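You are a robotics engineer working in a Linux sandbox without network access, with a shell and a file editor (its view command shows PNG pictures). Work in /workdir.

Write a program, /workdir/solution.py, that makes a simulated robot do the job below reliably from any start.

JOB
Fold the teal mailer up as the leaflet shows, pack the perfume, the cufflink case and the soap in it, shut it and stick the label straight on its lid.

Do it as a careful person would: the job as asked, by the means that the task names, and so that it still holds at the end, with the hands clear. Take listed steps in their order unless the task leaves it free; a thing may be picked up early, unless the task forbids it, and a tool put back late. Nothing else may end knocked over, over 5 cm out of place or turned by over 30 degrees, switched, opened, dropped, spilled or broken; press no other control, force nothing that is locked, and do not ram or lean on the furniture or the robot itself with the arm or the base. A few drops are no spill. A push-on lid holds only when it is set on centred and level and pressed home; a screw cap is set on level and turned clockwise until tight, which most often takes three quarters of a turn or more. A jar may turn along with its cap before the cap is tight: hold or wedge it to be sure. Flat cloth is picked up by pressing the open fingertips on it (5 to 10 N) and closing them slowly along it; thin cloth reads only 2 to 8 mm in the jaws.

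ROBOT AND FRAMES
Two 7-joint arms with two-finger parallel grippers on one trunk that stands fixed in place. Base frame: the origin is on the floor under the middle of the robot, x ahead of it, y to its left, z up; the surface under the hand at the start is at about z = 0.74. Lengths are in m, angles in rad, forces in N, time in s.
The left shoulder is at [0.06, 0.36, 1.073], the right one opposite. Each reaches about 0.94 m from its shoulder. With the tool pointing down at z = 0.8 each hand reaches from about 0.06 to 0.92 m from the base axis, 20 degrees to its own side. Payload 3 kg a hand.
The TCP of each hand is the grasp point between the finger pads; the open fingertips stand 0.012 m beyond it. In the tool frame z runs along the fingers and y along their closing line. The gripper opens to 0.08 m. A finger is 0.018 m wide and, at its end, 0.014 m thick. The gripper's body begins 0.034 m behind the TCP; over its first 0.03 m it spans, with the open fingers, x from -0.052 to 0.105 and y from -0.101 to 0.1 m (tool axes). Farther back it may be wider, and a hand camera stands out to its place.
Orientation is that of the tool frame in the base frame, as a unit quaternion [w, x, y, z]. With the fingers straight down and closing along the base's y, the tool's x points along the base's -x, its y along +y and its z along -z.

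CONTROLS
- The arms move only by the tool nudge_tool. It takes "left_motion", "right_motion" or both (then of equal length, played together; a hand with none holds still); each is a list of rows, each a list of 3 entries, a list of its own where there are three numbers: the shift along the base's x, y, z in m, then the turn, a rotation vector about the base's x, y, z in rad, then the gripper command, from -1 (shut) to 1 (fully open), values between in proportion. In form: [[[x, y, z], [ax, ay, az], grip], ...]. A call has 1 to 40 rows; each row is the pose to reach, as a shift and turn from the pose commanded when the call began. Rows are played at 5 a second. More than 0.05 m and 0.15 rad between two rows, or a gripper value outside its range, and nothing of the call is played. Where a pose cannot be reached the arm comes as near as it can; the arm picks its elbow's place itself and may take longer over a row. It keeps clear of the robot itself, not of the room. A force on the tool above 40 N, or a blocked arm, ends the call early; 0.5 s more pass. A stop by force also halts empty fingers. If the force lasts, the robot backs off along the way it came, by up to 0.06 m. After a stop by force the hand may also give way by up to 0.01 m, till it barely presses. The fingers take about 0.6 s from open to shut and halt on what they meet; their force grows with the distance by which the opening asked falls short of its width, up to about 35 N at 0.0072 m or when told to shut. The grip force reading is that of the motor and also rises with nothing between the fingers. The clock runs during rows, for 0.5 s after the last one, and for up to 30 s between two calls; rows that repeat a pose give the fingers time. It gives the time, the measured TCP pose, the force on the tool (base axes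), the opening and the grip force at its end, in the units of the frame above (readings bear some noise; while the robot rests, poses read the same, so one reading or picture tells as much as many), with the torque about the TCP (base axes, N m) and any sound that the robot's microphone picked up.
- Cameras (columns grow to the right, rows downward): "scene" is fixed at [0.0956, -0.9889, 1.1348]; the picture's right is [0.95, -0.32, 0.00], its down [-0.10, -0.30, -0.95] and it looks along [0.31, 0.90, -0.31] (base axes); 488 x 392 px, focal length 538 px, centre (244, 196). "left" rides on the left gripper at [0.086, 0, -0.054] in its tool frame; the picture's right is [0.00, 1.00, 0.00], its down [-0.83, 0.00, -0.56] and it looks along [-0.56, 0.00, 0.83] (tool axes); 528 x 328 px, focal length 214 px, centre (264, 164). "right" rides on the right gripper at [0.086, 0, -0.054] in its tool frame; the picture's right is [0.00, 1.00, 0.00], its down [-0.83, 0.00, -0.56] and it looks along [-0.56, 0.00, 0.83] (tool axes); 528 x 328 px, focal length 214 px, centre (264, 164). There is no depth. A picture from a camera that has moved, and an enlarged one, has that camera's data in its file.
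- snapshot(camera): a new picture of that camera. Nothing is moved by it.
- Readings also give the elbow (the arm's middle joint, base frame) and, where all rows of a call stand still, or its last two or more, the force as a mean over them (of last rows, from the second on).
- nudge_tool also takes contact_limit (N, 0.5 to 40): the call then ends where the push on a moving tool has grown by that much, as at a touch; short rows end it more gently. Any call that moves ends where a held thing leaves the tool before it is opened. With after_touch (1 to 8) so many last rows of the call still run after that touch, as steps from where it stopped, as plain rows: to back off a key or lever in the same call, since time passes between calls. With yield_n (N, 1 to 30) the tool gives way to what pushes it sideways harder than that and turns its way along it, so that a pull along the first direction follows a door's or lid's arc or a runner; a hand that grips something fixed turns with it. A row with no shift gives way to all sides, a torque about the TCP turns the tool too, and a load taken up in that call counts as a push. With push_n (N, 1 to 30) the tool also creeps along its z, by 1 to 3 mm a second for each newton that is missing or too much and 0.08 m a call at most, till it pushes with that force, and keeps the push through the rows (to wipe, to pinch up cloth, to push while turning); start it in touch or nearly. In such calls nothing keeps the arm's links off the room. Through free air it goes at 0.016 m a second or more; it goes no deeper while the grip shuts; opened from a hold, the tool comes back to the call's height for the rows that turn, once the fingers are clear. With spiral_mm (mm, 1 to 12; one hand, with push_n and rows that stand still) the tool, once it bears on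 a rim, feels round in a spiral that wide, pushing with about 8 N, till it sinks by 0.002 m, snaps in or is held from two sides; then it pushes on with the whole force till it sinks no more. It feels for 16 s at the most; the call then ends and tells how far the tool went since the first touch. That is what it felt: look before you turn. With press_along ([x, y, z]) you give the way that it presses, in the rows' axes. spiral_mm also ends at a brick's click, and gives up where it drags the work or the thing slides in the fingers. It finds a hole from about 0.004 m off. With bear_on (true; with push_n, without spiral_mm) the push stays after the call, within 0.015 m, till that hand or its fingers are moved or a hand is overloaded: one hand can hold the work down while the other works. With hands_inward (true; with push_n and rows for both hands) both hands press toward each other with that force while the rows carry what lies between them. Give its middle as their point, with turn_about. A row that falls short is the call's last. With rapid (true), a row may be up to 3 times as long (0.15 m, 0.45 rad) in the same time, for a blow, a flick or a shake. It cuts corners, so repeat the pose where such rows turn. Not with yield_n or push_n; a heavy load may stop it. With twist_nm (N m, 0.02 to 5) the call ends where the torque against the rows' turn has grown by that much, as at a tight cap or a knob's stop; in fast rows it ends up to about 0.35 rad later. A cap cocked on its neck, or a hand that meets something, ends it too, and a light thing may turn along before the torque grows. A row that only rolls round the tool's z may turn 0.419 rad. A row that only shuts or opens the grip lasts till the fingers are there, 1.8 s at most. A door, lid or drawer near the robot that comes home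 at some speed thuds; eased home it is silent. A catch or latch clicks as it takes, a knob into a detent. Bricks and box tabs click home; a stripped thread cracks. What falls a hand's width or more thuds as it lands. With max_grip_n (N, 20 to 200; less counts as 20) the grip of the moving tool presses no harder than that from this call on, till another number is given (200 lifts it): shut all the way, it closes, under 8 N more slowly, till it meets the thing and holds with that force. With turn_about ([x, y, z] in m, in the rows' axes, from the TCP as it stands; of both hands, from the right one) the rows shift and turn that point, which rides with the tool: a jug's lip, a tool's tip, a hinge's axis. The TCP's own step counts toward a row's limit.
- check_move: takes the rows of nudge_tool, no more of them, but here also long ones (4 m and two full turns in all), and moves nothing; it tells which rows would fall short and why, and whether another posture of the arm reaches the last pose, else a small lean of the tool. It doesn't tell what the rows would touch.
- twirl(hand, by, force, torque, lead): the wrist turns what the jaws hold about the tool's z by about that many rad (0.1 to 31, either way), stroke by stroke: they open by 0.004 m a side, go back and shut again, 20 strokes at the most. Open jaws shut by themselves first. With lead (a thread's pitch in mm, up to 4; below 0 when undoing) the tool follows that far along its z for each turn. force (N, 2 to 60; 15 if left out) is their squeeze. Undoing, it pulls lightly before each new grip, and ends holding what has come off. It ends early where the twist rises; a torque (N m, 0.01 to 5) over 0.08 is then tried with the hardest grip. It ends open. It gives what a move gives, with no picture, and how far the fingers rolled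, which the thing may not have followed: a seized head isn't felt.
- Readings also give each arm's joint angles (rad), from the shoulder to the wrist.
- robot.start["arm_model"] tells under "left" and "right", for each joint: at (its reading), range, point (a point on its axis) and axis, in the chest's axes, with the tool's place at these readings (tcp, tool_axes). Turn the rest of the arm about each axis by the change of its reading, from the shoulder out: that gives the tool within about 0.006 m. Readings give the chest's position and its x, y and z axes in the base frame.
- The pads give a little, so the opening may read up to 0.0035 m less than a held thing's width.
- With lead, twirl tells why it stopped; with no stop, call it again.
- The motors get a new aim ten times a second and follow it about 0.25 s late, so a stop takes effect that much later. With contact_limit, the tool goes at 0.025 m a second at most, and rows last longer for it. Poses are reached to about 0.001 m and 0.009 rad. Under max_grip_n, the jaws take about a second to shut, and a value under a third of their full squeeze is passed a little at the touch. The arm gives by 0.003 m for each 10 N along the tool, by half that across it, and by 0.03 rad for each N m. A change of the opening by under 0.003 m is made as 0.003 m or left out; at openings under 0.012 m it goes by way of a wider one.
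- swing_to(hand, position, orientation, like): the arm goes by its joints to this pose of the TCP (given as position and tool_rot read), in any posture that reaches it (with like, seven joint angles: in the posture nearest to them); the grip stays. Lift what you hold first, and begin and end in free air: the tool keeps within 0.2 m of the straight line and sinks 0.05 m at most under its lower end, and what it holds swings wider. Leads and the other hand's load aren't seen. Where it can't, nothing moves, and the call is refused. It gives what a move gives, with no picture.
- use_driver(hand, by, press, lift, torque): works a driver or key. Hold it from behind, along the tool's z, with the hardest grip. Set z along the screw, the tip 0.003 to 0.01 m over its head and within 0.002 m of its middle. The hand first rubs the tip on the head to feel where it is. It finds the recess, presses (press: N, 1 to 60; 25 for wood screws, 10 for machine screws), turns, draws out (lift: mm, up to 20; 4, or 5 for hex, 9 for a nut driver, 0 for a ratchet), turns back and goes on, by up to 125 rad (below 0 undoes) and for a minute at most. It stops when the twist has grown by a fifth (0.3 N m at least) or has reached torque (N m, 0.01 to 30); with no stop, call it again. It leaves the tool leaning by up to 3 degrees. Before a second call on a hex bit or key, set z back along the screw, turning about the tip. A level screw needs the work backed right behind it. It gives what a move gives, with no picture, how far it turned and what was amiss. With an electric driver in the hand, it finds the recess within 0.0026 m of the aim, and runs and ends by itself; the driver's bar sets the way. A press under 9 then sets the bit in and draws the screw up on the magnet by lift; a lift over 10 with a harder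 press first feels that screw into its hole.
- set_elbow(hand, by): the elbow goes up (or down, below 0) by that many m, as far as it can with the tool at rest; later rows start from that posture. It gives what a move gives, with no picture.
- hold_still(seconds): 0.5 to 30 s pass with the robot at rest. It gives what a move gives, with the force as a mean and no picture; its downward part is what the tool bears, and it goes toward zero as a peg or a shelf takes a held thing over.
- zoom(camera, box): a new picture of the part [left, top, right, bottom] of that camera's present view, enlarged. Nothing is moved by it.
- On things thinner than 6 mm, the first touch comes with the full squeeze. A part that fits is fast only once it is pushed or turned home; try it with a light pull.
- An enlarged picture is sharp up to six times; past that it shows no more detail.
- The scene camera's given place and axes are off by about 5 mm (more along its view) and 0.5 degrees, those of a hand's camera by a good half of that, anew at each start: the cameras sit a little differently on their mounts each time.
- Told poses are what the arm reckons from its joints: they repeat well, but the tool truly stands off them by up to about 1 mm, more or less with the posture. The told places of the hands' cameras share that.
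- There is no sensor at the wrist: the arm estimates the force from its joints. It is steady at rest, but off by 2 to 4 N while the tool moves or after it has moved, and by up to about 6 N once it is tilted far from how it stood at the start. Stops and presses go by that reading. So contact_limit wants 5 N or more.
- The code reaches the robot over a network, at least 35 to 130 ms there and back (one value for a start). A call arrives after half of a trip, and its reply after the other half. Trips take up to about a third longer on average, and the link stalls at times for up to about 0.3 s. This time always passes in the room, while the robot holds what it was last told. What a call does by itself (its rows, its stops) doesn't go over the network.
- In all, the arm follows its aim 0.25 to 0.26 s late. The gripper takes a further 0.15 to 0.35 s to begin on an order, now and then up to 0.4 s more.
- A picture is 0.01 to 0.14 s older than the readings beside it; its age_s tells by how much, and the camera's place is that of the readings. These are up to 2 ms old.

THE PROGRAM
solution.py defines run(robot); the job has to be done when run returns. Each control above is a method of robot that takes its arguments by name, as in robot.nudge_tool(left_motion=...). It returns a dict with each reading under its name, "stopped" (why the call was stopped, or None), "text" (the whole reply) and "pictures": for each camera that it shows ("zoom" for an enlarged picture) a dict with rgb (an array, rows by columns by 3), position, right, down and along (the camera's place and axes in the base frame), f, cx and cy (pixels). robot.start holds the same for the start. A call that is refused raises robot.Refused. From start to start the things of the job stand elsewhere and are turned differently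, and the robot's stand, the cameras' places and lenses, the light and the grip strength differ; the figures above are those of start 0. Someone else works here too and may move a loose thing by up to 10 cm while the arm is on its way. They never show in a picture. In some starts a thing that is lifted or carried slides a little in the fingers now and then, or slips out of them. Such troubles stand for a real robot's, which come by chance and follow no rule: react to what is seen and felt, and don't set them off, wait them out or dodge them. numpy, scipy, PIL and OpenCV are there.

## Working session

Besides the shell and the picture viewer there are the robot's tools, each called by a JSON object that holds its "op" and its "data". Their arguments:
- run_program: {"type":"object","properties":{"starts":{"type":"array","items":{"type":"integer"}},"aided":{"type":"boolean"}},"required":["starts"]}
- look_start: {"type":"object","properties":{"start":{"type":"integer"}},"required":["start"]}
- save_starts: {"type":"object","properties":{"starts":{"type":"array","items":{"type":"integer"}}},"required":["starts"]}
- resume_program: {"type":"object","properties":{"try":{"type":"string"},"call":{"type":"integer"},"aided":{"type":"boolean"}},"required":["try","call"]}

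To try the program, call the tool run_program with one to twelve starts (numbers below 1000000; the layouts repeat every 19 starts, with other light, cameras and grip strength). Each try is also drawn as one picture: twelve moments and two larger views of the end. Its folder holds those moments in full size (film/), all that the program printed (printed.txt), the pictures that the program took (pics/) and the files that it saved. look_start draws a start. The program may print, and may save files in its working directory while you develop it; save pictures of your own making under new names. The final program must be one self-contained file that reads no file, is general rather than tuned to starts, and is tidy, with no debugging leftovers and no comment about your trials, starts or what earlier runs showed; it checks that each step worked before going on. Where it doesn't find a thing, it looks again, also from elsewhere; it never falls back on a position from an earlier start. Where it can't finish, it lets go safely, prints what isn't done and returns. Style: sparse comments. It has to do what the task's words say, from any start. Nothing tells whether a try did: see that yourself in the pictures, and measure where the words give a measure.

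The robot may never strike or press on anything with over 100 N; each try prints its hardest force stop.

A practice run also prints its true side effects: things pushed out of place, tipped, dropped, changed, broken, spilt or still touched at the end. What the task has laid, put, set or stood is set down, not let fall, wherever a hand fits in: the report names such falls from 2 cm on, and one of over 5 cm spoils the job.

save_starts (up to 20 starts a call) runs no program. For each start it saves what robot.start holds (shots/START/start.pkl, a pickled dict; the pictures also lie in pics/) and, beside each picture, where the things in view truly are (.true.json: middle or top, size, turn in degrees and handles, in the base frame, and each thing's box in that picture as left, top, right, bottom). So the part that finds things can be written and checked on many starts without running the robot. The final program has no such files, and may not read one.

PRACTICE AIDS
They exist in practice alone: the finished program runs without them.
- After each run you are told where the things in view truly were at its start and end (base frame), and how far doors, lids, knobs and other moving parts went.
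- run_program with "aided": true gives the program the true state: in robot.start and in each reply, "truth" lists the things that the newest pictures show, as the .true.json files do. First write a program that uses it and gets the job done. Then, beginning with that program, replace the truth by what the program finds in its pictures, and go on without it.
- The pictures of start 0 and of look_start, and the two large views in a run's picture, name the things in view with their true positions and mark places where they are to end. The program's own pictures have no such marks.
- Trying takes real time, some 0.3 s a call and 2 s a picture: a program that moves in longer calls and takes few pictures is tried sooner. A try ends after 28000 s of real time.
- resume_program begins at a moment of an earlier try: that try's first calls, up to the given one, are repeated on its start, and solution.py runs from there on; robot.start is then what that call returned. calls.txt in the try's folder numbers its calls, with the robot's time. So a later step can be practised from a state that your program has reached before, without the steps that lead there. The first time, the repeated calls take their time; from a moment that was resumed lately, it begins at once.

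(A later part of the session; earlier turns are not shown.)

```bash
cd /workdir && cat src/g_job.py
```

```text
class Good(Block):
    """One of the things to pack, with its place in the mailer and how far off its middle it is gripped."""

    def __init__(self, name, tint, size, berth, offset=0):
        super().__init__(name, tint, size)
        self.berth, self.offset = berth, offset
        self.cams, self.packing_cams = range(0, 360, 90 if size[0] < 60 else 180), (-90 - berth[2], 90 - berth[2])

    def width(self, cam):
        return self.size[1 - round(cam / 90) % 2]

    def grip(self, state, cam, tips=None):
        z = self.size[2] - 12 if tips is None else tips
        return place(state).pose((0, 0, z), down(cam, 0.8 * self.offset, cam), self.width(cam) + 18, (-self.offset, 0, 0))


class Job:
    def __init__(self, robot):
        self.robot, self.arms, self.cameras = robot, Arms(robot), {h: Camera() for h in HANDS}
        self.mailer, self.label = Mailer(), Block("label", "white", (56, 84, 0), 75)
        self.goods = [Good("perfume", "pink", (80, 30, 22), (-36, 3, 90), 6),
                      Good("cufflink case", "black", (50, 40, 20), (23, 22, 0), 12),
                      Good("soap", "yellow", (52, 36, 18), (23, -24, 0))]
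        self.room, self.stages, self.swath, self.pictures = None, {}, None, []
        self.pinching, self.alarms = None, {}

    # Seeing

    def picture(self, hand):
        hulls = [P for h in HANDS for P in hand_hulls(self.arms.measured(h))[4 * (h == hand):]]
        return Picture(self.robot.snapshot(camera=hand)["pictures"][hand], self.cameras[hand], hulls)

    def views(self, poses):
        self.arms.visit(poses)
        return [self.picture(h) for h in poses]

    def lookout(self, hand, ahead=460, aside=240, cam=-90, lean=10):
        return place((0, 0, -90), SIDE[hand]).pose((aside, ahead, 340), down(cam, lean, 90), 80)

    def find(self, block, pictures, allowed=True):
        view = overhead(pictures, block.tint, block.foot + 0.6 * block.size[2])
        state, match = search(view, ringed([rectangle(*block.size[:2])], 12), range(-180, 0, 6), allowed)
        if match < 0.38:
            return False
        state, share = max((fit(block, state + (0, 0, turn), pictures) for turn in (0, 45, 90, -45)), key=lambda f: f[1])
        if share > 0.4:
            block.state = np.r_[state[:2], wrap(state[2] + 90, 180) - 90]
        return share > 0.4

    def reachable(self, hand):
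        """The part of the table on which a hand's things can be: the goods at the left, the label at the right."""
        shoulder, inside = self.arms.chain[hand].point[0], self.room.inside(grid(0))
        if hand == "right":
            return around(shoulder, 700) & (inside > 40) & (GRID_Y < -170)
        return around(shoulder, 780) & (inside > 0)

    def survey(self):
        outline = ringed([p[3] for p in self.mailer.panels.values()], 25)
        for ahead, aside in ((460, 240), (380, 290), (520, 200), (440, 260)):
            for camera in self.cameras.values():
                camera.mount = np.zeros(6)
            wide = self.views({h: self.lookout(h, ahead, aside) for h in HANDS})
            across = self.views({h: self.lookout(h, ahead + 20, aside, 0, 0) for h in HANDS})
            self.mailer.state[:3], match = search(overhead(across, "teal", CARD), outline, range(-180, 180, 4))
            if match < 0.4:
                continue
            near = self.views({h: ready(self.stand(), h) for h in HANDS})
            if calibrate(self.mailer, wide + across + near) < 0.65:
                continue
            *lines, match = table_lines(wide + across)
            self.room = Room(*lines, self.label)
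            if (match > 0.25 and self.find(self.label, wide[1:], self.reachable("right"))
                    and all(self.find(good, [wide[0], across[0]], self.reachable("left")) for good in self.goods)):
                with suppress(Stopped):
                    self.sight(self.label, "right")
                return
        raise Trouble("the mailer, the goods and the label were not all found")

    def stand(self):
        """Where the mailer's frame would be if the blank were turned about its middle to face the robot."""
        return Frame(self.mailer.frame().world((0, 50, 0)) - (50, 0, 0), -90)

    def mailer_views(self, stand, higher):
        free = [h for h in HANDS if h != self.pinching]
        pictures = self.views({h: ready(stand, h).up(higher) for h in free})
        for hand in free if self.mailer["front"] > 20 else ():
            pictures += self.views({hand: peek(stand, hand, self.mailer["lid"] > 60).up(higher)})
            self.arms.visit({hand: ready(stand, hand).up(higher)})
        return pictures

    def look(self, **expected):
        """Measures the mailer with the free hands' cameras; expected gives the panels that have just been folded."""
        m = self.mailer
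        before, sweeps = m.state[3:].copy(), [(name, range(angle, -1, -15)) for name, angle in expected.items()]
        for name, angle in expected.items():
            m[name] = angle
        for higher in (0, 0, 90, 0):
            stand = self.stand()
            try:
                pictures = self.mailer_views(stand, higher)
            except Stopped:
                self.withdraw()
                continue
            guesses = [m.state] + [np.r_[m.state[:3], before]] * bool(expected)
            state = max((settle(m, guess, pictures, sweeps) for guess in guesses), key=lambda s: overlap(m, s, pictures)[0])
            state = recheck(m, fit(m, state, pictures, m.loose(state), (6, 4))[0], pictures, expected)
            state, share = fit(m, state, pictures, m.loose(state), (4, 2.5))
            score, area = overlap(m, state, pictures)
            if share > 0.5 and score > 0.25 * area:
                m.state = state
                m["lid"] = min(m["lid"], 90)
                if not higher and np.linalg.norm(self.stand().o - stand.o) < 45:
                    self.pictures = pictures
                    return
        raise Trouble("the mailer cannot be made out")

    def sight(self, block, hand="left"):
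        """Measures a thing from close above; looks round for it if it is not where it was."""
        def seen_from(q, allowed):
            q = self.arms.uncramped(hand, q)
            while hand_gap(q, self.mailer.blocks()) < 15:
                q = q.shifted((0, -20 * SIDE[hand], 0))
            with suppress(Cramped):
                self.skirt(hand, self.arms.aloft(hand, q))
            return self.find(block, self.views({hand: q}), allowed & self.reachable(hand))

        for ahead, aside in ((460, 240), (380, 330), (520, 120), (420, 40), (460, 240), (380, 330)):
            was, cam = block.state, min((0, 90, 180, 270), key=lambda c: abs(wrap(block.state[2] + c - 175)))
            if not seen_from(place(was).pose((10 * cosd(cam), 10 * sind(cam), 115 + block.foot), down(cam), 80), around(was, 130)):
                seen_from(self.lookout(hand, ahead, aside), True)
            elif np.linalg.norm((block.state - was)[:2]) < 25:
                return
        raise Trouble(f"the {block.name} cannot be found")

    def confirm(self, thing, hand, least):
        """Checks that a thing is still in its place; each alarm in a row makes the check more lenient."""
        state, share = fit(thing, thing.state, [self.picture(hand)])
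        alarms = self.alarms.pop(thing, 0)
        if share < least * 0.7 ** alarms or np.abs(state - thing.state).max() > 6 * 2 ** alarms:
            self.alarms[thing] = alarms + 1
            raise Stopped(f"the {thing.name} is not where it was")

    def skirt(self, hand, goal, **options):
        """Takes a hand to a pose, out to its own side as far as it takes to clear the mailer, and round the leaflet."""
        def clearance(way):
            poses = [q for a, b in zip(way, way[1:]) for q in route(hand, a, b)]
            return min(12, *(self.room.gap(filled(hand_hulls(q)), self.mailer.blocks()).min() for q in poses))

        ends, out = (self.arms.aim[hand], goal), np.array((0, -SIDE[hand], 0))
        for lane in min(q.p @ out for q in ends) + np.arange(0, 250, 25):
            way = [q.shifted(out * max(0, lane - q.p @ out)) for q in ends]
            if all(hand_gap(q, self.mailer.blocks()) > 12 for q in route(hand, *way)):
                break
        near, far = sorted(way, key=lambda q: q.p[0])
        detour = [way[0], self.arms.uncramped(hand, far.shifted((near.p[0] - far.p[0], 0, 0))), way[1]]
        self.arms.go({hand: (detour if clearance(detour) > clearance(way) + 3 else way) + [goal]}, **options)

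    # Making room

    def plan(self):
        def body(angles):
            m = Mailer()
            m.state[2] = -90
            for name in m.panels:
                m[name] = angles.get(name, angles.get(name.split()[-1], 0))
            return m.rim(m.state)[0]

        def side(s):
            return [(lambda arms, F: pinch_wall(arms, F, F), s), (fold_ears, s), (curl_side, s),
                    (lambda arms, F: lock_side(arms, F, 90 if s > 0 else 70), s)]

        def labelling(arms, F):
            show_label(arms, label_place(F))
            lay_label(arms, label_place(F))

        walls, box = {"front": 90, "back": 90}, {"front": 90, "back": 90, "ear": 90, "outer": 90, "top": 90, "inner": 90}
        half = walls | {"left " + name: 90 for name in ("front ear", "back ear", "outer", "top", "inner")}
        finish = [(fold_wing, 1), (fold_wing, -1), (shut_lid, -1), (labelling, 1)]
        near, edge = self.mailer.state, self.room.front
        for name, steps, angles, *limits in (
                ("lift", [(lift_back, -1)], {}, edge + 45, 495, (420, 0)),
                ("front", [(fold_front, -1)], {"back": 40}, max(edge + 130, 380), 640, (470, 0)),
                ("back", [(fold_back, -1)], {"back": 35, "front": 85}, edge + 50, 535, (470, 0)),
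                ("left", side(-1), walls | {"back": 62}, edge + 70, 640, (520, 0)),
                ("right", side(1), half, edge + 70, 640, (520, 20)),
                ("finish", finish, box, edge + 70, 600, (500, 0)),
                ("aside", side(-1)[:1], box, edge + 70, 600, (500, -130))):
            self.stages[name] = Stage(self.room, steps, body(angles), *limits)
            near = self.stages[name].choose(near)

    def needed(self):
        """Points that the mailer and the hands will sweep low over the table."""
        slide, state = Slide(self.room, self.mailer, self.stages["lift"].spot, []), self.mailer.state.copy()
        P = [s.cloud + (*s.spot[:2], 0) for s in self.stages.values()]
        P.append(place(self.stages["finish"].spot).world(np.mgrid[-200:200:14, -110:300:14, :1].reshape(3, -1).T))
        for _ in range(8):
            if not self.stages["lift"].suits(state):
                way = slide.stroke(state)[-1] - state[:3]
                for _ in range(5):
                    state[:3] += np.r_[way[:2], wrap(way[2])] / 5
                    P.append(self.mailer.rim(state)[0])
        P = underside(np.vstack(P))
        return P[P[:, 2] < TABLE + 45]

    def others(self, good):
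        return [g for g in self.goods if g is not good and not g.foot] + self.mailer.blocks()

    def best_grip(self, good, cams):
        """The azimuth at which a good is best gripped, and the room that the hand then has."""
        rooms = [self.room.gap(filled(hand_hulls(good.grip(good.state, cam))), self.others(good)).min() for cam in cams]
        return max(zip(cams, rooms), key=lambda c: min(c[1], 12) - 4 * (wrap(good.state[2] + c[0] - 165) / 100) ** 4)

    def in_way(self, good):
        cramped = np.linalg.norm((good.state - self.arms.chain["left"].point[0])[:2]) < 330
        return cramped or good.gap(self.swath).min() < 22 or self.best_grip(good, good.packing_cams)[1] < 8

    def parking_place(self, good):
        shoulder, others, yaw = self.arms.chain["left"].point[0, :2], self.others(good), good.berth[2] - 90
        hands = [P for cam in (90, 180) if (cam - yaw) % 360 in good.cams for P in hand_hulls(good.grip((0, 0, yaw), cam - yaw))]
        cloud = np.vstack([underside(filled(hands)), good.rim((0, 0, yaw))[0]])

        def cost(state):
            return (crowding(good.gap(self.swath, state).min(), 45) + 3 * crowding(self.room.inside(good.rim(state)[0]).min(), 30)
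                    + 3 * crowding(self.room.gap(cloud + (*state[:2], 0), others).min(), 28)
                    + 0.2 * np.linalg.norm((state - good.state)[:2]) + crowding(np.linalg.norm(state[:2] - shoulder), 360) / 4)

        return min((np.array((x, y, yaw)) for x in np.arange(self.room.front + 45, 730, 20)
                    for y in np.arange(self.room.left - 42, 140, -20)), key=cost)

    def clear_space(self):
        """Sets aside the goods that lie where the mailer or the hands have to go."""
        self.swath = self.needed()
        for _ in range(3):
            for good in sorted(self.goods, key=lambda g: -g.state[1]):
                if self.in_way(good):
                    self.retry(f"the {good.name} is in the way", lambda: self.park(good), 8)
            before, pictures = [g.state for g in self.goods], self.views({"left": self.lookout("left")})
            for good in self.goods:
                self.find(good, pictures, self.reachable("left") & around(good.state, 130))
            if all(np.linalg.norm((g.state - was)[:2]) < 15 for g, was in zip(self.goods, before)):
                return

    def slide(self, name):
        stage, slide = self.stages[name], None
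        for stroke in range(14):
            if stage.suits(self.mailer.state, 90 + 15 * stroke):
                return
            slide = slide or Slide(self.room, self.mailer, stage.spot, self.goods)
            *lines, self.mailer.state[:3] = slide.stroke(self.mailer.state)
            try:
                shove(self.arms, *lines)
            except Stopped:
                self.withdraw()
            self.look()
        raise Trouble("the blank does not slide into place")

    def pinch(self, side, name):
        """Has the holding hand take the front wall and tow the mailer to a stage's spot."""
        F, stage = self.mailer.frame(side), self.stages[name]
        if not stage.suits(self.mailer.state, 20):
            self.mailer.state[:3] = stage.spot
        pinch_wall(self.arms, F, self.mailer.frame(side))
        self.pinching = roles(F)[1]
        self.mailer["front"] = 90
        self.look()
        grip = wall_grip(self.mailer.frame(side))
        if not self.pinching or np.linalg.norm((grip.p - self.arms.aim[self.pinching].p)[:2]) > 12:
            raise Stopped("the front wall is not between the fingers")

    # Trying

    def withdraw(self):
        """Both hands let go and draw back."""
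        if self.arms.carrying and self.arms.measured("left").w > 12:
            with suppress(Stopped):
                self.arms.move({"left": self.arms.aim["left"].up(TABLE + 18 - self.arms.aim["left"].p[2])}, 3, contact_limit=8)
        self.pinching, self.arms.carrying = None, False
        for hand in HANDS * 2:
            q = self.arms.aim[hand].jaws(min(80, self.arms.measured(hand).w + 24))
            if q.p[2] < TABLE + 190 or q.w < 80:
                back = q.shifted(-65 * q.R[:, 2])
                with suppress(Stopped):
                    self.arms.move({hand: [q, q, back, back.up(max(10, TABLE + 200 - back.p[2])).jaws(80)]}, 15, max_grip_n=200)

    def retry(self, failure, attempt, tries=5):
        for _ in range(tries):
            try:
                if attempt():
                    return
            except Stopped:
                self.withdraw()
                self.look()
        raise Trouble(failure)

    def fold(self, step, side, stage, angles, held=False):
        """Plays a step until the pictures show its panels folded; angles gives the usual and the least for each."""
        m = self.mailer

        def attempt():
            if held and not self.pinching:
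                self.pinch(side, stage)
            elif not held:
                self.bring(stage)
            try:
                step(self.arms, m.frame(side))
                if self.pinching and self.arms.aim[self.pinching].p[2] > TABLE + 80:
                    self.pinching = None
            except Stopped:
                self.withdraw()
            self.look(**{name: usual for name, (usual, _) in angles.items()})
            return all(m[name] >= least for name, (_, least) in angles.items() if least)

        self.retry(f"the mailer's {next(iter(angles))} would not fold", attempt)

    def bring(self, name, leeway=150):
        stage = self.stages[name]
        if self.mailer["front"] < 60:
            self.slide(name)
        elif not stage.suits(self.mailer.state, leeway, 2) and self.mailer["lid"] < 20:
            self.tow(name)

    def tow(self, name):
        self.pinch(-1, name)
        free_wall(self.arms, self.mailer.frame(-1))
        self.pinching = None
        self.look()

    # The job

    def fold_up(self):
        self.survey()
        self.plan()
        self.clear_space()
        self.look()
        self.fold(lambda arms, F: lift_back(arms, F, max(0, self.mailer["back"])), -1, "lift", {"back": (43, 33), "left wing": (15, 0)})
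        self.fold(fold_front, -1, "front", {"front": (85, 75)})
        self.fold(fold_back, -1, "back", {"back": (78, 62)})
        for hand, side in SIDE.items():
            self.fold(fold_ears, side, hand, {hand + " back ear": (73, 55), hand + " front ear": (73, 55)}, held=True)
            self.fold(curl_side, side, hand, {hand + " outer": (44, 27), hand + " inner": (28, 0)}, held=True)
            self.lock(hand, side)

    def lock(self, hand, side):
        self.fold(lambda arms, F: lock_side(arms, F, self.mailer["back"]), side, hand,
                  {hand + " outer": (90, 81), hand + " top": (79, 0), hand + " inner": (101, 0), "back": (89, 80)}, held=True)
        self.mailer.lock(hand)

    def pick(self, good, cams, bound_for):
        """Picks a good off the table, and gives the azimuth of the grip."""
        cam = self.best_grip(good, cams)[0]
        grip = good.grip(good.state, cam)
        self.arms.visit({"right": ready(self.stand(), "right").shifted((0, -80, 0))})
        self.skirt("left", grip.up(42))
        self.arms.prepare("left", [grip, Pose((*bound_for[:2], TABLE + 50), grip.R)])
        self.confirm(good, "left", 0.6)
        self.arms.move({"left": grip}, 5, contact_limit=8)
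        self.arms.move({"left": grip.jaws(0)}, max_grip_n=25)
        self.arms.carrying = True
        self.check_grip(good, cam)
        self.arms.move({"left": grip.jaws(0).up(28)}, 15)
        return cam

    def check_grip(self, good, cam):
        if abs(self.arms.measured("left").w - good.width(cam) + 1) > 5:
            raise Stopped(f"the {good.name} is not between the fingers")

    def set_down(self, q, opening):
        with suppress(Stopped):
            self.arms.move({"left": [q.jaws(0).up(z) for z in (6, 3, 1, 0)]}, 5, contact_limit=8)
        self.arms.carrying, q = False, self.arms.aim["left"].jaws(opening)
        self.arms.move({"left": [q.up(z) for z in (0, 0, 8, 25, 50, 85)]}, max_grip_n=200)

    def park(self, good):
        self.sight(good)
        state = self.parking_place(good)
        if self.in_way(good) and np.linalg.norm((good.state - state)[:2]) > 15:
            cam = self.pick(good, good.cams, state)
            state[2] = wrap(state[2] + cam - 150, 180) + 150 - cam
            goal = good.grip(state, cam).up(0.5)
            self.skirt("left", goal.jaws(0).up(28), step=25)
            self.check_grip(good, cam)
            self.set_down(goal, good.width(cam) + 12)
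            good.state = state
            self.sight(good)
        return not self.in_way(good) or np.linalg.norm((good.state - state)[:2]) <= 15

    def stow(self, good):
        self.bring("finish", 40 if good is self.goods[0] else 150)
        self.sight(good)
        behind_lid = (self.mailer.frame().local(good.frame().o)[:2] > (-195, -10)).all()
        if behind_lid or self.best_grip(good, good.packing_cams)[1] < 4:
            self.skirt("left", ready(self.stand(), "left"))
            self.tow("aside")
            self.park(good)
        cam = self.pick(good, good.packing_cams, self.mailer.state)
        F, (x, y, yaw) = self.mailer.frame(), good.berth
        goal = good.grip(np.r_[F.world((x, y, 0))[:2], F.yaw + yaw], -90 - yaw, 21 + 0.15 * good.offset).jaws(0)
        beside, over = goal.shifted(F.R @ (-215 - x, -32, 0)), goal.shifted(F.R @ (0, -28, 0))
        self.skirt("left", beside.up(16), step=25)
        self.confirm(self.mailer, "right", 0.45)
        self.arms.go({"left": [beside.up(62), over.up(62), goal.up(62)]}, step=25)
        self.check_grip(good, cam)
        self.set_down(goal, good.width(cam) + 5)
        self.arms.move({"left": [over.up(100).jaws(80), beside.up(110).jaws(80)]})

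    def packed(self, good):
        """Whether the last look showed enough of a good's colour inside the mailer."""
        return max(contents(p, self.mailer.frame(), good.tint) for p in self.pictures[-2:]) > 0.35 * good.size[0] * good.size[1]

    def pack(self):
        def attempt():
            if not self.packed(good):
                self.stow(good)
                self.look()
            return self.packed(good)

        for good in self.goods:
            self.retry(f"the {good.name} could not be packed", attempt, 8)
            good.foot = CARD

    def shut(self):
        for hand in HANDS[::-1]:
            self.fold(fold_wing, SIDE[hand], "finish", {hand + " wing": (91, 75)})
        self.fold(lambda arms, F: shut_lid(arms, F, self.mailer["lid"]), -1, "finish", {"lid": (90, 85), "tuck": (90, 0)})

    def straighten(self, D):
        """Measures the label in the fingers, and turns the hand until its long edge lies level and along the lid's side."""
        held, q = HeldLabel(self.label), self.arms.aim["right"]
        guesses = [np.r_[D.world((0, y, 0))[:2], D.yaw + yaw, 105, 0, -26] for y in (0, 8) for yaw in (0, -10, 10)]
        for _ in range(4):
            pictures = [self.picture("left")]
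            state, share = max((fit(held, s, pictures, range(6), (12, 6, 4, 2.5)) for s in guesses), key=lambda f: f[1])
            if share < 0.5:
                raise Stopped("the label is not between the fingers")
            if share < 0.8:
                continue
            turn = Rot.from_rotvec(0.72 * Rot.align_vectors([D.R[:, 1]], [held.axes(state)[:, 1]])[0].as_rotvec())
            middle = q.p + turn.apply(place(state).world((0, 0, state[3])) - q.p)
            shift = D.R @ np.clip((-2, 0, 0) - D.local(middle), (-5, -12, 0), (12, 12, 0))
            q = Pose(q.p + shift, turn.as_matrix() @ q.R)
            self.arms.move({"right": q}, 6)
            if np.degrees(turn.magnitude()) < 1.5:
                return

    def apply_label(self):
        self.sight(self.label, "right")
        take_label(self.arms, self.label.frame())
        D = label_place(self.mailer.frame())
        show_label(self.arms, D)
        self.straighten(D)
        lay_label(self.arms, D)

    def stuck(self):
        """The label as the last look showed it on the lid, if it did."""
        label = Block("label", "white", self.label.size, 63)
        return label if self.find(label, self.pictures[:2], around(self.mailer.state, 70)) else None

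    def stick(self):
        def attempt():
            if not self.stuck():
                self.apply_label()
            press_label(self.arms, label_place(self.mailer.frame()))
            self.look()
            return self.stuck() and self.mailer["lid"] > 86

        self.retry("the label is not on the shut lid", attempt)
        skew = wrap(self.stuck().state[2] - self.mailer.state[2], 180)
        if abs(skew) > 5:
            raise Trouble(f"the label sits {abs(skew):.0f} degrees askew")


def label_place(F):
    return Frame(F.world((30, 2, 0)), F.yaw)


def run(robot):
    job = Job(robot)
    parts = {"fold the mailer": job.fold_up, "pack it": job.pack, "shut it": job.shut, "label it": job.stick}
    for i, part in enumerate(parts.values()):
        try:
            part()
        except Trouble as trouble:
            job.withdraw()
            print(f"Not done: {', '.join(list(parts)[i:])} ({trouble}).")
            return
```

```bash
cd /workdir && cat src/e_steps.py
```

```text
def roles(F):
    """The hand that works at the frame's +x, and the one that holds."""
    return HANDS[::-F.side]


def ready(F, hand):
    """Clear of the mailer, with all of it in the camera's view."""
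    return F.facing(SIDE[hand]).pose((170, -40, 200), down(-25, 5, -25), 80)


def peek(F, hand, shut):
    """A second view: from the front for the walls that the first shows edge-on, or from low down for the lid."""
    if shut:
        return F.facing(SIDE[hand]).pose((160, -30, 115), down(-10, 35, -10), 80)
    return F.facing(SIDE[hand]).pose((85, -65, 205), down(-80), 80)


def landing(q, depth):
    return [q.up(z) for z in (28, 12, 5, 2.5, 1, 0, -1, -3, -6) if z > -depth] + [q.up(-depth)]


def shove(arms, a, b, spread):
    """Both hands press on the blank and slide it; the line between them goes from a to b (x, y, yaw)."""
    arms.go({h: shove_pose(h, a, spread).up(70) for h in HANDS})
    for hand in HANDS:
        arms.unwind(hand, 0.3)
        arms.prepare(hand, [shove_pose(hand, line, spread) for line in (a, b)], alone=False)
    arms.move({h: landing(shove_pose(h, a, spread), 2) for h in HANDS})
    sunk = {h: arms.measured(h).p[2] - shove_pose(h, a, spread).p[2] - 2 for h in HANDS}
    n = int((np.hypot(*(b - a)[:2]) + spread * np.radians(abs(b - a)[2])) / 8) + 3
    way = np.cumsum([0] + [min(4, i + 1, 2 * (n - i)) for i in range(n)])
    arms.move({h: [shove_pose(h, a + (b - a) * t, spread).up(sunk[h]) for t in way / way[-1]] for h in HANDS})
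    arms.move({h: [arms.aim[h].up(6), arms.aim[h].up(80)] for h in HANDS})


def shove_pose(hand, line, spread):
    F = Frame(place(line, SIDE[hand]).world((spread, 0, 0)), -90, SIDE[hand])
    return F.pose((0, 0, 2.5), down(0, 12, 90), 0, (0, -13.5, 0))


def feel_edge(arms, hand, at, edge):
    """Sets a finger on the table outside a flap and slides it up to the edge; gives that and the table's height."""
    arms.move({hand: landing(at(edge + 9, 0), 1.5)})
    floor = arms.measured(hand).p[2] - at(0, 0).p[2] + 0.5
    arms.move({hand: [at(edge + d, floor) for d in (9, 9, 4.5, 1, -1, -2.5, -4)]})
    return reached(arms, hand, at), floor


def reached(arms, hand, at):
    return (arms.measured(hand).p - at(0, 0).p) @ (at(1, 0).p - at(0, 0).p)


def pry(at, hinge, edge, floor, top, easing=0.02):
    """The finger's flat side bears on the flap's edge and carries it up by friction."""
    radius = lambda a: edge - hinge - 3.6 + easing * a
    return [at(hinge + radius(a) * cosd(a), floor + radius(a) * sind(a))
            for a in (0, 3, 8, 15, 24, 34, 46, 58, 70, 80, 90, 96) if a <= top]


def lift_back(arms, F, back=0):
    """Pries up a wing of the lid, pinches it and gives the back wall its first fold by it; the wing is left flat."""
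    work, hold = roles(F)
    at = lambda x, z: F.pose((x, 190, z), down(-90), 0, (0, 13.6, 0))
    grip = lambda a, b, r=32, w=0: F.pose(rot("x", a) @ (79.5 + r * cosd(b), 138, r * sind(b)) + (0, 59, 1.5),
                                          rot("x", a) @ down(-90, 90 - b), w)
    weight = F.pose((-70, -45, CARD), down(-90), 80)
    reach = [grip(back, 55 - back, r, w) for r, w in ((85, 64), (60, 64), (44, 60), (42, 40), (40, 20), (32, 20), (32, 0), (32, 0))]
    swing = [grip(a, b) for a, b in ((8, 55), (20, 50), (35, 40), (50, 28), (65, 15), (80, 0), (92, -15), (102, -15)) if a > back]
    leave = [grip(80, 0), grip(55, 8), grip(55, 8, 32, 36), grip(55, 10, 80, 36),
             F.pose((190, 70, 170), down(-20, 35, 15), 36)]
    arms.go({work: at(140, 70 + 2 * back), hold: weight.up(60)})
    arms.unwind(hold)
    arms.prepare(work, reach + swing + leave)
    arms.move({hold: landing(weight, 8)})
    if back < 6:
        arms.move({work: pry(at, 80, *feel_edge(arms, work, at, 131.3), 80) + [at(100, 58), at(125, 66)]})
    arms.move({work: reach}, 15)
    arms.move({work: swing + swing[-1:] * 6}, 15)
    arms.move({work: leave}, 25)
    arms.move({hold: [weight, weight.up(40)]})


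def fold_front(arms, F):
    """Pries the front wall up twice, gets under it and folds it well past upright."""
    work, hold = roles(F)
    at = lambda r, z, x=22, lean=0: F.pose((x, -r, z), down(0, lean), 0, (0, -13.6, 0))
    over = lambda a: at(crease + 47 * cosd(a), 47 * sind(a) + 2, 72, 25)
    weight, crease = F.pose((-92, 31, CARD), down(110), 80), 59
    arms.go({work: at(128, 70), hold: [weight.shifted(F.R @ (-40, -60, 170)), weight.up(50)]})
    arms.unwind(hold, 0.12)
    arms.prepare(work, [at(128, 0), over(90), over(154), ready(F, work)])
    arms.move({hold: landing(weight, 8)})
    edge, floor = feel_edge(arms, work, at, 119.5)
    arms.move({work: pry(at, 59, edge + 0.2, floor, 34, -0.11)})
    arms.move({work: [at(120, 22), at(126, 10), at(126, 3)] + [at(edge + d, floor) for d in (5, 0, -1.5, -3, -4.5)]})
    crease = reached(arms, work, at) - 58.5
    arms.move({work: [at(crease + 59 * cosd(a) - inward, 59 * sind(a) - 8)
                      for a, inward in ((12, 4), (18, 4), (26, 4), (36, 3), (48, 2), (58, 0))]})
    arms.move({work: [at(112, 36), at(124, 22, 45), at(124, 12, 72), at(121, 8, 72)]})
    arms.move({work: [at(crease + 59 * cosd(a), 59 * sind(a) - 11, 72, max(0, a - 40) / 2) for a in (22, 35, 48, 62, 76, 90)]
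               + [over(a) for a in (104, 118, 130, 140, 148)] + [over(154)] * 28}, 12)
    arms.move({work: [over(a) for a in (140, 120, 100, 85)] + [at(crease + 14, 50, 72, 18), at(80, 85, 72, 6), at(80, 125, 80)]}, 20)
    arms.move({hold: [weight, weight.up(50), weight.shifted(F.R @ (-40, -60, 170))]})


def behind_wall(F, rows):
    """Poses from the wall's angle, the distance from its crease, x, the hand's lean and that lean's azimuth."""
    return [F.pose((x, 59 + r * cosd(a) + 14 * sind(a), r * sind(a) - 14 * cosd(a)), down(180 + toward, lean, toward))
            for a, r, x, lean, toward in rows]


def fold_back(arms, F):
    """Folds the back wall well past upright, so that it stays up."""
    work, hold = roles(F)
    weight = F.pose((-203, 0, CARD), down(180), 76)
    swing = behind_wall(F, ((35, 110, 170, 66, 0), (33, 110, 95, 74, 0), (45, 108, 83, 78, 0), (60, 100, 83, 78, 3),
                            (75, 90, 82, 75, 14), (90, 78, 80, 70, 28), (105, 67, 76, 63, 40), (120, 56, 70, 50, 45),
                            (132, 52, 64, 40, 45), (143, 50, 62, 35, 45), (151, 50, 60, 31, 45), (158, 50, 58, 28, 45)))
    arms.go({hold: weight.up(60), work: F.pose((230, 60, 130), down(180, 40))})
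    arms.unwind(hold)
    arms.prepare(work, swing)
    arms.move({hold: landing(weight, 8), work: swing[0]})
    arms.move({work: swing[1:] + swing[-1:] * 25}, 15)
    arms.move({work: swing[-2:4:-1] + behind_wall(F, ((72, 80, 110, 68, 20), (70, 90, 190, 60, 10)))}, 25)
    arms.move({hold: [weight, weight.up(80)], work: F.pose((230, 40, 150), down(180, 40))})


def wall_grip(F):
    return F.pose((-52, -59, 42), down(180, 36, 180))


def pinch_wall(arms, F, to):
    """Takes the front wall between the fingers, tows the mailer to another frame and holds it down there."""
    hold, grip = roles(F)[1], wall_grip(F)
    arms.go({hold: grip.jaws(36).up(70)})
    arms.unwind(hold, 0.2)
    arms.move({hold: [grip.jaws(36).up(z) for z in (35, 18, 0, 0)] + [grip] * 5})
    arms.move({hold: [wall_grip(to).up(z) for z in (0, 0, -1.5, -3)], roles(F)[0]: ready(to, roles(F)[0])}, 18)


def free_wall(arms, F):
    hold = roles(F)[1]
    grip = arms.aim[hold].up(3)
    arms.move({hold: [grip, grip.jaws(36), grip.jaws(36).shifted(F.R @ (-20, -5, 40)), grip.jaws(36).shifted(F.R @ (-30, -5, 75))]})


def fold_ears(arms, F):
    """A corner of the shut fingers swings each ear half in; then the open ones push both well past square."""
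    work = roles(F)[0]
    for end, toward in ((1, -7), (-1, 3)):
        swing = [F.pose((88 + 46 * cosd(a), 2 + end * (60 - 46 * sind(a)), 38), down(toward, 46, toward), 0, (-8, 13.6 * end, 0))
                 for a in (-48, -24, 0, 20, 40, 58, 73)]
        arms.go({work: F.pose((153, 110 * end, 100), down(0, 43, 10))})
        arms.prepare(work, swing)
        arms.move({work: [swing[0].shifted(F.R @ (13, 0, 30)), swing[0]]})
        arms.move({work: swing[1:] + swing[-1:] * 3}, 12)
        arms.move({work: [swing[4], swing[4].shifted(F.R @ (32, 0, 45))]}, 20)
    at = lambda x, w, z=25: F.pose((x, 2, z), down(180, 60), w)
    arms.go({work: at(160, 80, 75)})
    arms.prepare(work, [at(64, 44)])
    arms.move({work: [at(140, 80), at(112, 80), at(92, 46)] + [at(64, 44)] * 9 + [at(92, 44)]}, 12)
    arms.move({work: [at(135, 44), at(170, 44, 85)]})


def inner_point(a, b, r, off=1.5):
    """A point of the inner wall, with the outer wall raised by a and the inner one by b."""
    top = a + max(0.14 * (b - a), 0.75 * (b - a) - 55)
    return (90.7 + 61.3 * cosd(a) + 6.5 * cosd(top) + r * cosd(b) + off * sind(b), -2,
            1.5 + 61.3 * sind(a) + 6.5 * sind(top) + r * sind(b) - off * cosd(b))


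def curl_side(arms, F):
    """Pries the inner wall up, pinches it and folds the outer wall by it."""
    work = roles(F)[0]
    at = lambda x, z: F.pose((x, -2, z), down(-90), 0, (0, 13.6, 0))
    grip = lambda a, b, r, w: F.pose(inner_point(a, b, r, 0), down(-90, 90 - b), w)
    lift = ([grip(0, 54, 85, 48), grip(0, 54, 60, 48), grip(0, 58, 40, 40), grip(0, 58, 40, 20), grip(0, 58, 32, 20)]
            + [grip(a, 58 + 0.46 * a, 32, 0) for a in (0, 8, 20, 32, 44, 56, 68, 80, 88, 93) + (96,) * 9]
            + [grip(60, 88, 32, 0), grip(60, 88, 32, 40), grip(55, 90, 80, 54)])
    arms.go({work: at(226, 70)})
    arms.prepare(work, [at(226, 0)] + lift)
    arms.move({work: pry(at, 155, *feel_edge(arms, work, at, 217.5), 96) + [at(170, 64), at(200, 70)]})
    arms.move({work: lift}, 15)


def astride(F, z, w, lean=0):
    return F.pose((87.5, -2, z + 9), down(-90, lean, 180), w, (0, 0, -9))


def press_side(arms, F):
    """The jaws keep the two walls together while the palm presses the tabs into their slots."""
    work = roles(F)[0]
    arms.clicks = 0
    for w in (8.9, 9.8, 8.3, 9.3):
        z = 16
        with suppress(Stopped):
            arms.move({work: [astride(F, 20, 13), astride(F, 18, 13)] + [astride(F, 18, w)] * 3 + [astride(F, z, w)]})
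            for lean in (2, 4, 5, 5, 5, 5, 5, 5, 2, 0, 3, 6, 4):
                if arms.clicks < 2:
                    z -= np.clip((32 - arms.force(work)[2]) / 3, 0, min(1.5, z - 4))
                    arms.move({work: [astride(F, z, w, lean)] * 3})
        arms.move({work: astride(F, 19, w, 2)})
        if arms.clicks >= 2:
            break
    arms.move({work: [astride(F, 19, 24, 2), astride(F, 22, 30)] + [F.pose((62, -2, z), down(-90), 80) for z in (24, 40, 100)]}, 15)


def lock_side(arms, F, back):
    """Stands the outer wall up, rolls the inner wall over the ears and presses its tabs home."""
    work, hold = roles(F)
    outer = lambda a, lean, w=54: F.pose((90.7 + 53 * cosd(a) + 1.5 * sind(a), -2, 1.5 + 53 * sind(a) - 1.5 * cosd(a)),
                                         down(-90, lean), w, (0, -w / 2, 0))
    tuck = lambda a, w, r=201, x=-62: F.pose(rot("x", a - 90) @ (x, 0, r) + (0, 59, 1.5), rot("x", a - 90) @ down(180, 36, 180), w)
    above = F.pose((-85, -60, 260), down(180, 36, 180), 80)
    rise = [outer(34, 48), outer(46, 51), outer(60, 54), outer(74, 56), outer(88, 56), outer(88, 56, 40)]
    roll = []
    for b, r, lean in ((150, 13, 50), (172, 16, 37), (190, 20, 26), (210, 25, 14), (228, 30, 5), (243, 35, 0), (255, 40, 0), (262, 42, 0)):
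        w = (92.6 - inner_point(90, b, r)[0]) / cosd(lean)
        roll.append(F.pose(inner_point(90, b, r), down(-90, lean), w, (0, w / 2, 0)))
    arms.go({work: rise[0].shifted(F.R @ (85, 0, 70))})
    arms.prepare(work, rise + roll)
    arms.move({work: [rise[0].shifted(F.R @ d) for d in ((70, 0, 12), (45, 0, 1))]})
    arms.move({work: rise}, 12)
    arms.move({work: roll[:4]}, 8)
    if np.linalg.norm(arms.force(work)) > 20:
        raise Stopped("the side wall is jammed")
    free_wall(arms, F)
    arms.move({hold: [above, tuck(back, 80, 270), tuck(back, 80, 235)]}, 30)
    arms.move({hold: [tuck(back, w) for w in (80, 30, 0, 0, 0)] + [tuck(91, 0)]}, 15)
    # The mailer is drawn against the working hand, since an outer wall that leans out jams the inner one on the ears.
    arms.move({hold: tuck(91, 0, 200, -55)}, 4)
    arms.move({work: roll[4:7]}, 6)
    arms.move({hold: [tuck(92.5, 14, 201, x) for x in (-55, -55, -55, -60)]})
    arms.move({work: [roll[7], astride(F, 22, 13)]}, 6)
    press_side(arms, F)
    arms.move({hold: [tuck(90, 50), tuck(90, 50, 260), above], work: ready(F, work)})
    if arms.clicks < 2:
        arms.move({work: [arms.aim[work]] * 150})  # A wall whose tabs have not taken creeps open.


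def fold_wing(arms, F):
    """One hand holds the lid by its tuck; the other folds a wing in and squeezes its crease."""
    work, hold = roles(F)
    grip = F.pose((18, 60, 208), down(180, 32, 180))
    at = lambda x, y, w=0: F.pose((x, y, 122), down(180, 85), w, (0, -w / 2, 0))
    swing = [at(124, 86)] + [at(79.5 + r * cosd(a) + 1.5 * sind(a), 60 - r * sind(a) + 1.5 * cosd(a) + 13.5 * (a < 100), w)
                             for a, r, w in ((0, 43, 0), (20, 44, 0), (40, 45, 0), (60, 46, 20), (78, 47, 40), (92, 47, 44),
                                             (108, 35, 44), (124, 36, 36), (140, 37, 27), (152, 37, 20), (160, 37, 15))]
    arms.go({hold: [F.pose((-150, 0, 270), down(180, 30, 180), 50), grip.jaws(50).up(60)], work: at(200, 40).up(40)})
    arms.prepare(work, swing)
    arms.move({hold: [grip.jaws(50)] + [grip] * 4 + [grip.up(-2)], work: [at(164, 86)] * 5 + swing[:1]})
    arms.move({work: swing[1:8]}, 10)
    arms.move({work: swing[8:] + swing[-1:] * 15}, 6)
    arms.move({work: [at(44, 36, 40), at(60, 26, 50), at(130, 26, 50)]}, 20)
    arms.move({hold: [grip, grip.jaws(50), grip.jaws(50).up(60), F.pose((-150, 0, 270), down(180, 30, 180), 50)],
               work: [arms.aim[work]] * 2 + [at(200, 20, 50).up(40)]})


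def shut_lid(arms, F, lid=0):
    """Folds the tuck no further than it must, so that it wedges; one hand steers it in while the other backs the box."""
    work, hold = roles(F)
    roll = lambda a, w, x=60, dz=0: F.pose((x, 60 - 38 * sind(a), 177 + 38 * cosd(a) + dz), rot("x", a) @ down(180, 90), w)
    backing = lambda *p: F.pose(p, down(180, 68), 0, (0, -13.6, 0))
    on_lid = lambda a: F.pose((10, 59 - 108 * sind(a), 62.5 + 108 * cosd(a) + 1.5 * sind(a)), down(180))

    def on_tuck(a, tuck):
        b = a + tuck
        return F.pose((10, 59 - 114.5 * sind(a) - 35 * sind(b) + 1.5 * cosd(b), 62.5 + 114.5 * cosd(a) + 35 * cosd(b) + 1.5 * sind(b)),
                      down(180, min(15, a / 4), -90), 0, (0, 13.5, 0))

    if lid < 15:
        fold = [roll(0, 50), roll(0, 0)] + [roll(a, 0, dz=-3) for a in range(0, 89, 11)]
        arms.go({hold: on_tuck(0, 84).shifted(F.R @ (-70, 0, 90)), work: [roll(0, 50, 170), roll(0, 50, 125)]})
        arms.prepare(work, fold)
        arms.move({work: fold})
        arms.move({hold: [on_tuck(0, 84).up(z) for z in (30, 8, 0)], work: roll(88, 0)})
        arms.move({work: [roll(88, 12)] * 4 + [roll(88, 12, 60, 4), roll(88, 12, 110, 6), roll(60, 12, 150, 6), backing(140, 70, 130)]})
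    else:
        arms.go({hold: on_tuck(min(lid, 48), 65).up(45), work: backing(140, 70, 130)})
    arms.move({work: [backing(110, 78, 70)] + [backing(72, y, 50) for y in (78, 73, 68, 63)]})
    if lid < 58:
        steer = [(lid, 65)] * int(lid >= 15) + [(12, 90), (25, 90), (38, 93), (50, 101), (56, 110), (60, 114), (64, 114), (71, 108)]
        arms.move({hold: [on_tuck(a, tuck) for a, tuck in steer if a >= lid]}, 7)
        arms.move({hold: [arms.aim[hold].shifted(F.R @ d) for d in ((0, -14, 4), (0, -24, 60), (0, -24, 115))] + [on_lid(66).up(70)]})
    arms.move({hold: [on_lid(66).up(20)]}, 12)
    arms.move({hold: [on_lid(a) for a in (66, 75, 84, 88, 89.5, 91)] + [on_lid(92)] * 20}, 5)
    arms.move({hold: arms.aim[hold].up(90), work: [backing(72, 78, 50), backing(150, 78, 120)]}, 15)


def label_grip(L, x, z, w=0, lean=73, pitch=0):
    """The label's free end between the fingers, which come from its right."""
    return L.pose((x, -35, z), rot("x", pitch) @ down(-90, lean), w)


def take_label(arms, L):
    arms.go({"right": label_grip(L, 60, 190, 34)})
    arms.prepare("right", [label_grip(L, 16, 89)])
    arms.move({"right": [label_grip(L, 50, 110, 34), label_grip(L, 47, 95, 34), label_grip(L, 45, 89, 34)]})
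    arms.move({"right": [label_grip(L, 16, 89, w) for w in (34, 28, 22, 16, 12, 0, 0)]}, 8)
    arms.move({"right": label_grip(L, 16, 140)}, 6)
    arms.move({"right": label_grip(L, 16, 170)}, 15)


def show_label(arms, D):
    """Holds the label over the lid, right under the left camera."""
    arms.go({"right": [label_grip(D, 60, 170, 0, 65), label_grip(D, 16, 135, 0, 65)], "left": D.pose((-85, 0, 175), down(0, 36, 180), 80)})
    arms.move({"right": label_grip(D, 16, 112, 0, 65, 5)}, 15)


def lay_label(arms, D):
    """The right hand sets the label's long edge on the lid and lets go once the left one pins it at two points."""
    pin = lambda x, z, lean=26: D.pose((x, 12, 64 + z), down(180, lean, 180), 28, (8, 0, 0))
    held = arms.aim["right"]
    low = held.up(TABLE + 85 - held.p[2] - TIP * held.R[2, 2])
    arms.go({"left": [arms.aim["left"].shifted(D.R @ (-70, 0, 0)), pin(-160, 110), pin(-80, 60)]})
    arms.move({"right": low}, 5)
    arms.move({"left": [pin(-20, z) for z in (35, 12, 5, 1, -1, -3, -3)]})
    arms.move({"right": [low.jaws(13).shifted(D.R @ (x, 0, z)) for x, z in ((0, 0), (0, 0), (32, 2), (110, 66))]}, 12)
    arms.move({"left": [pin(-20, -3, lean) for lean in (20, 14, 8, 3, 0)] + [pin(-20, 6, 0), pin(-20, 20, 0)]})


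def press_label(arms, D):
    on = lambda x, y: D.pose((x, y, 64), down(180))
    arms.go({"left": on(-18, 0).up(30)})
    arms.move({"left": [on(x, y).up(z) for x in (-18, 0, 18) for y in (0, 27, -27) for z in (12, 4, 1, -1.5, -3.5, -5.5, -5.5, -5.5, 8)]})
    arms.move({"left": arms.aim["left"].up(60)})
```

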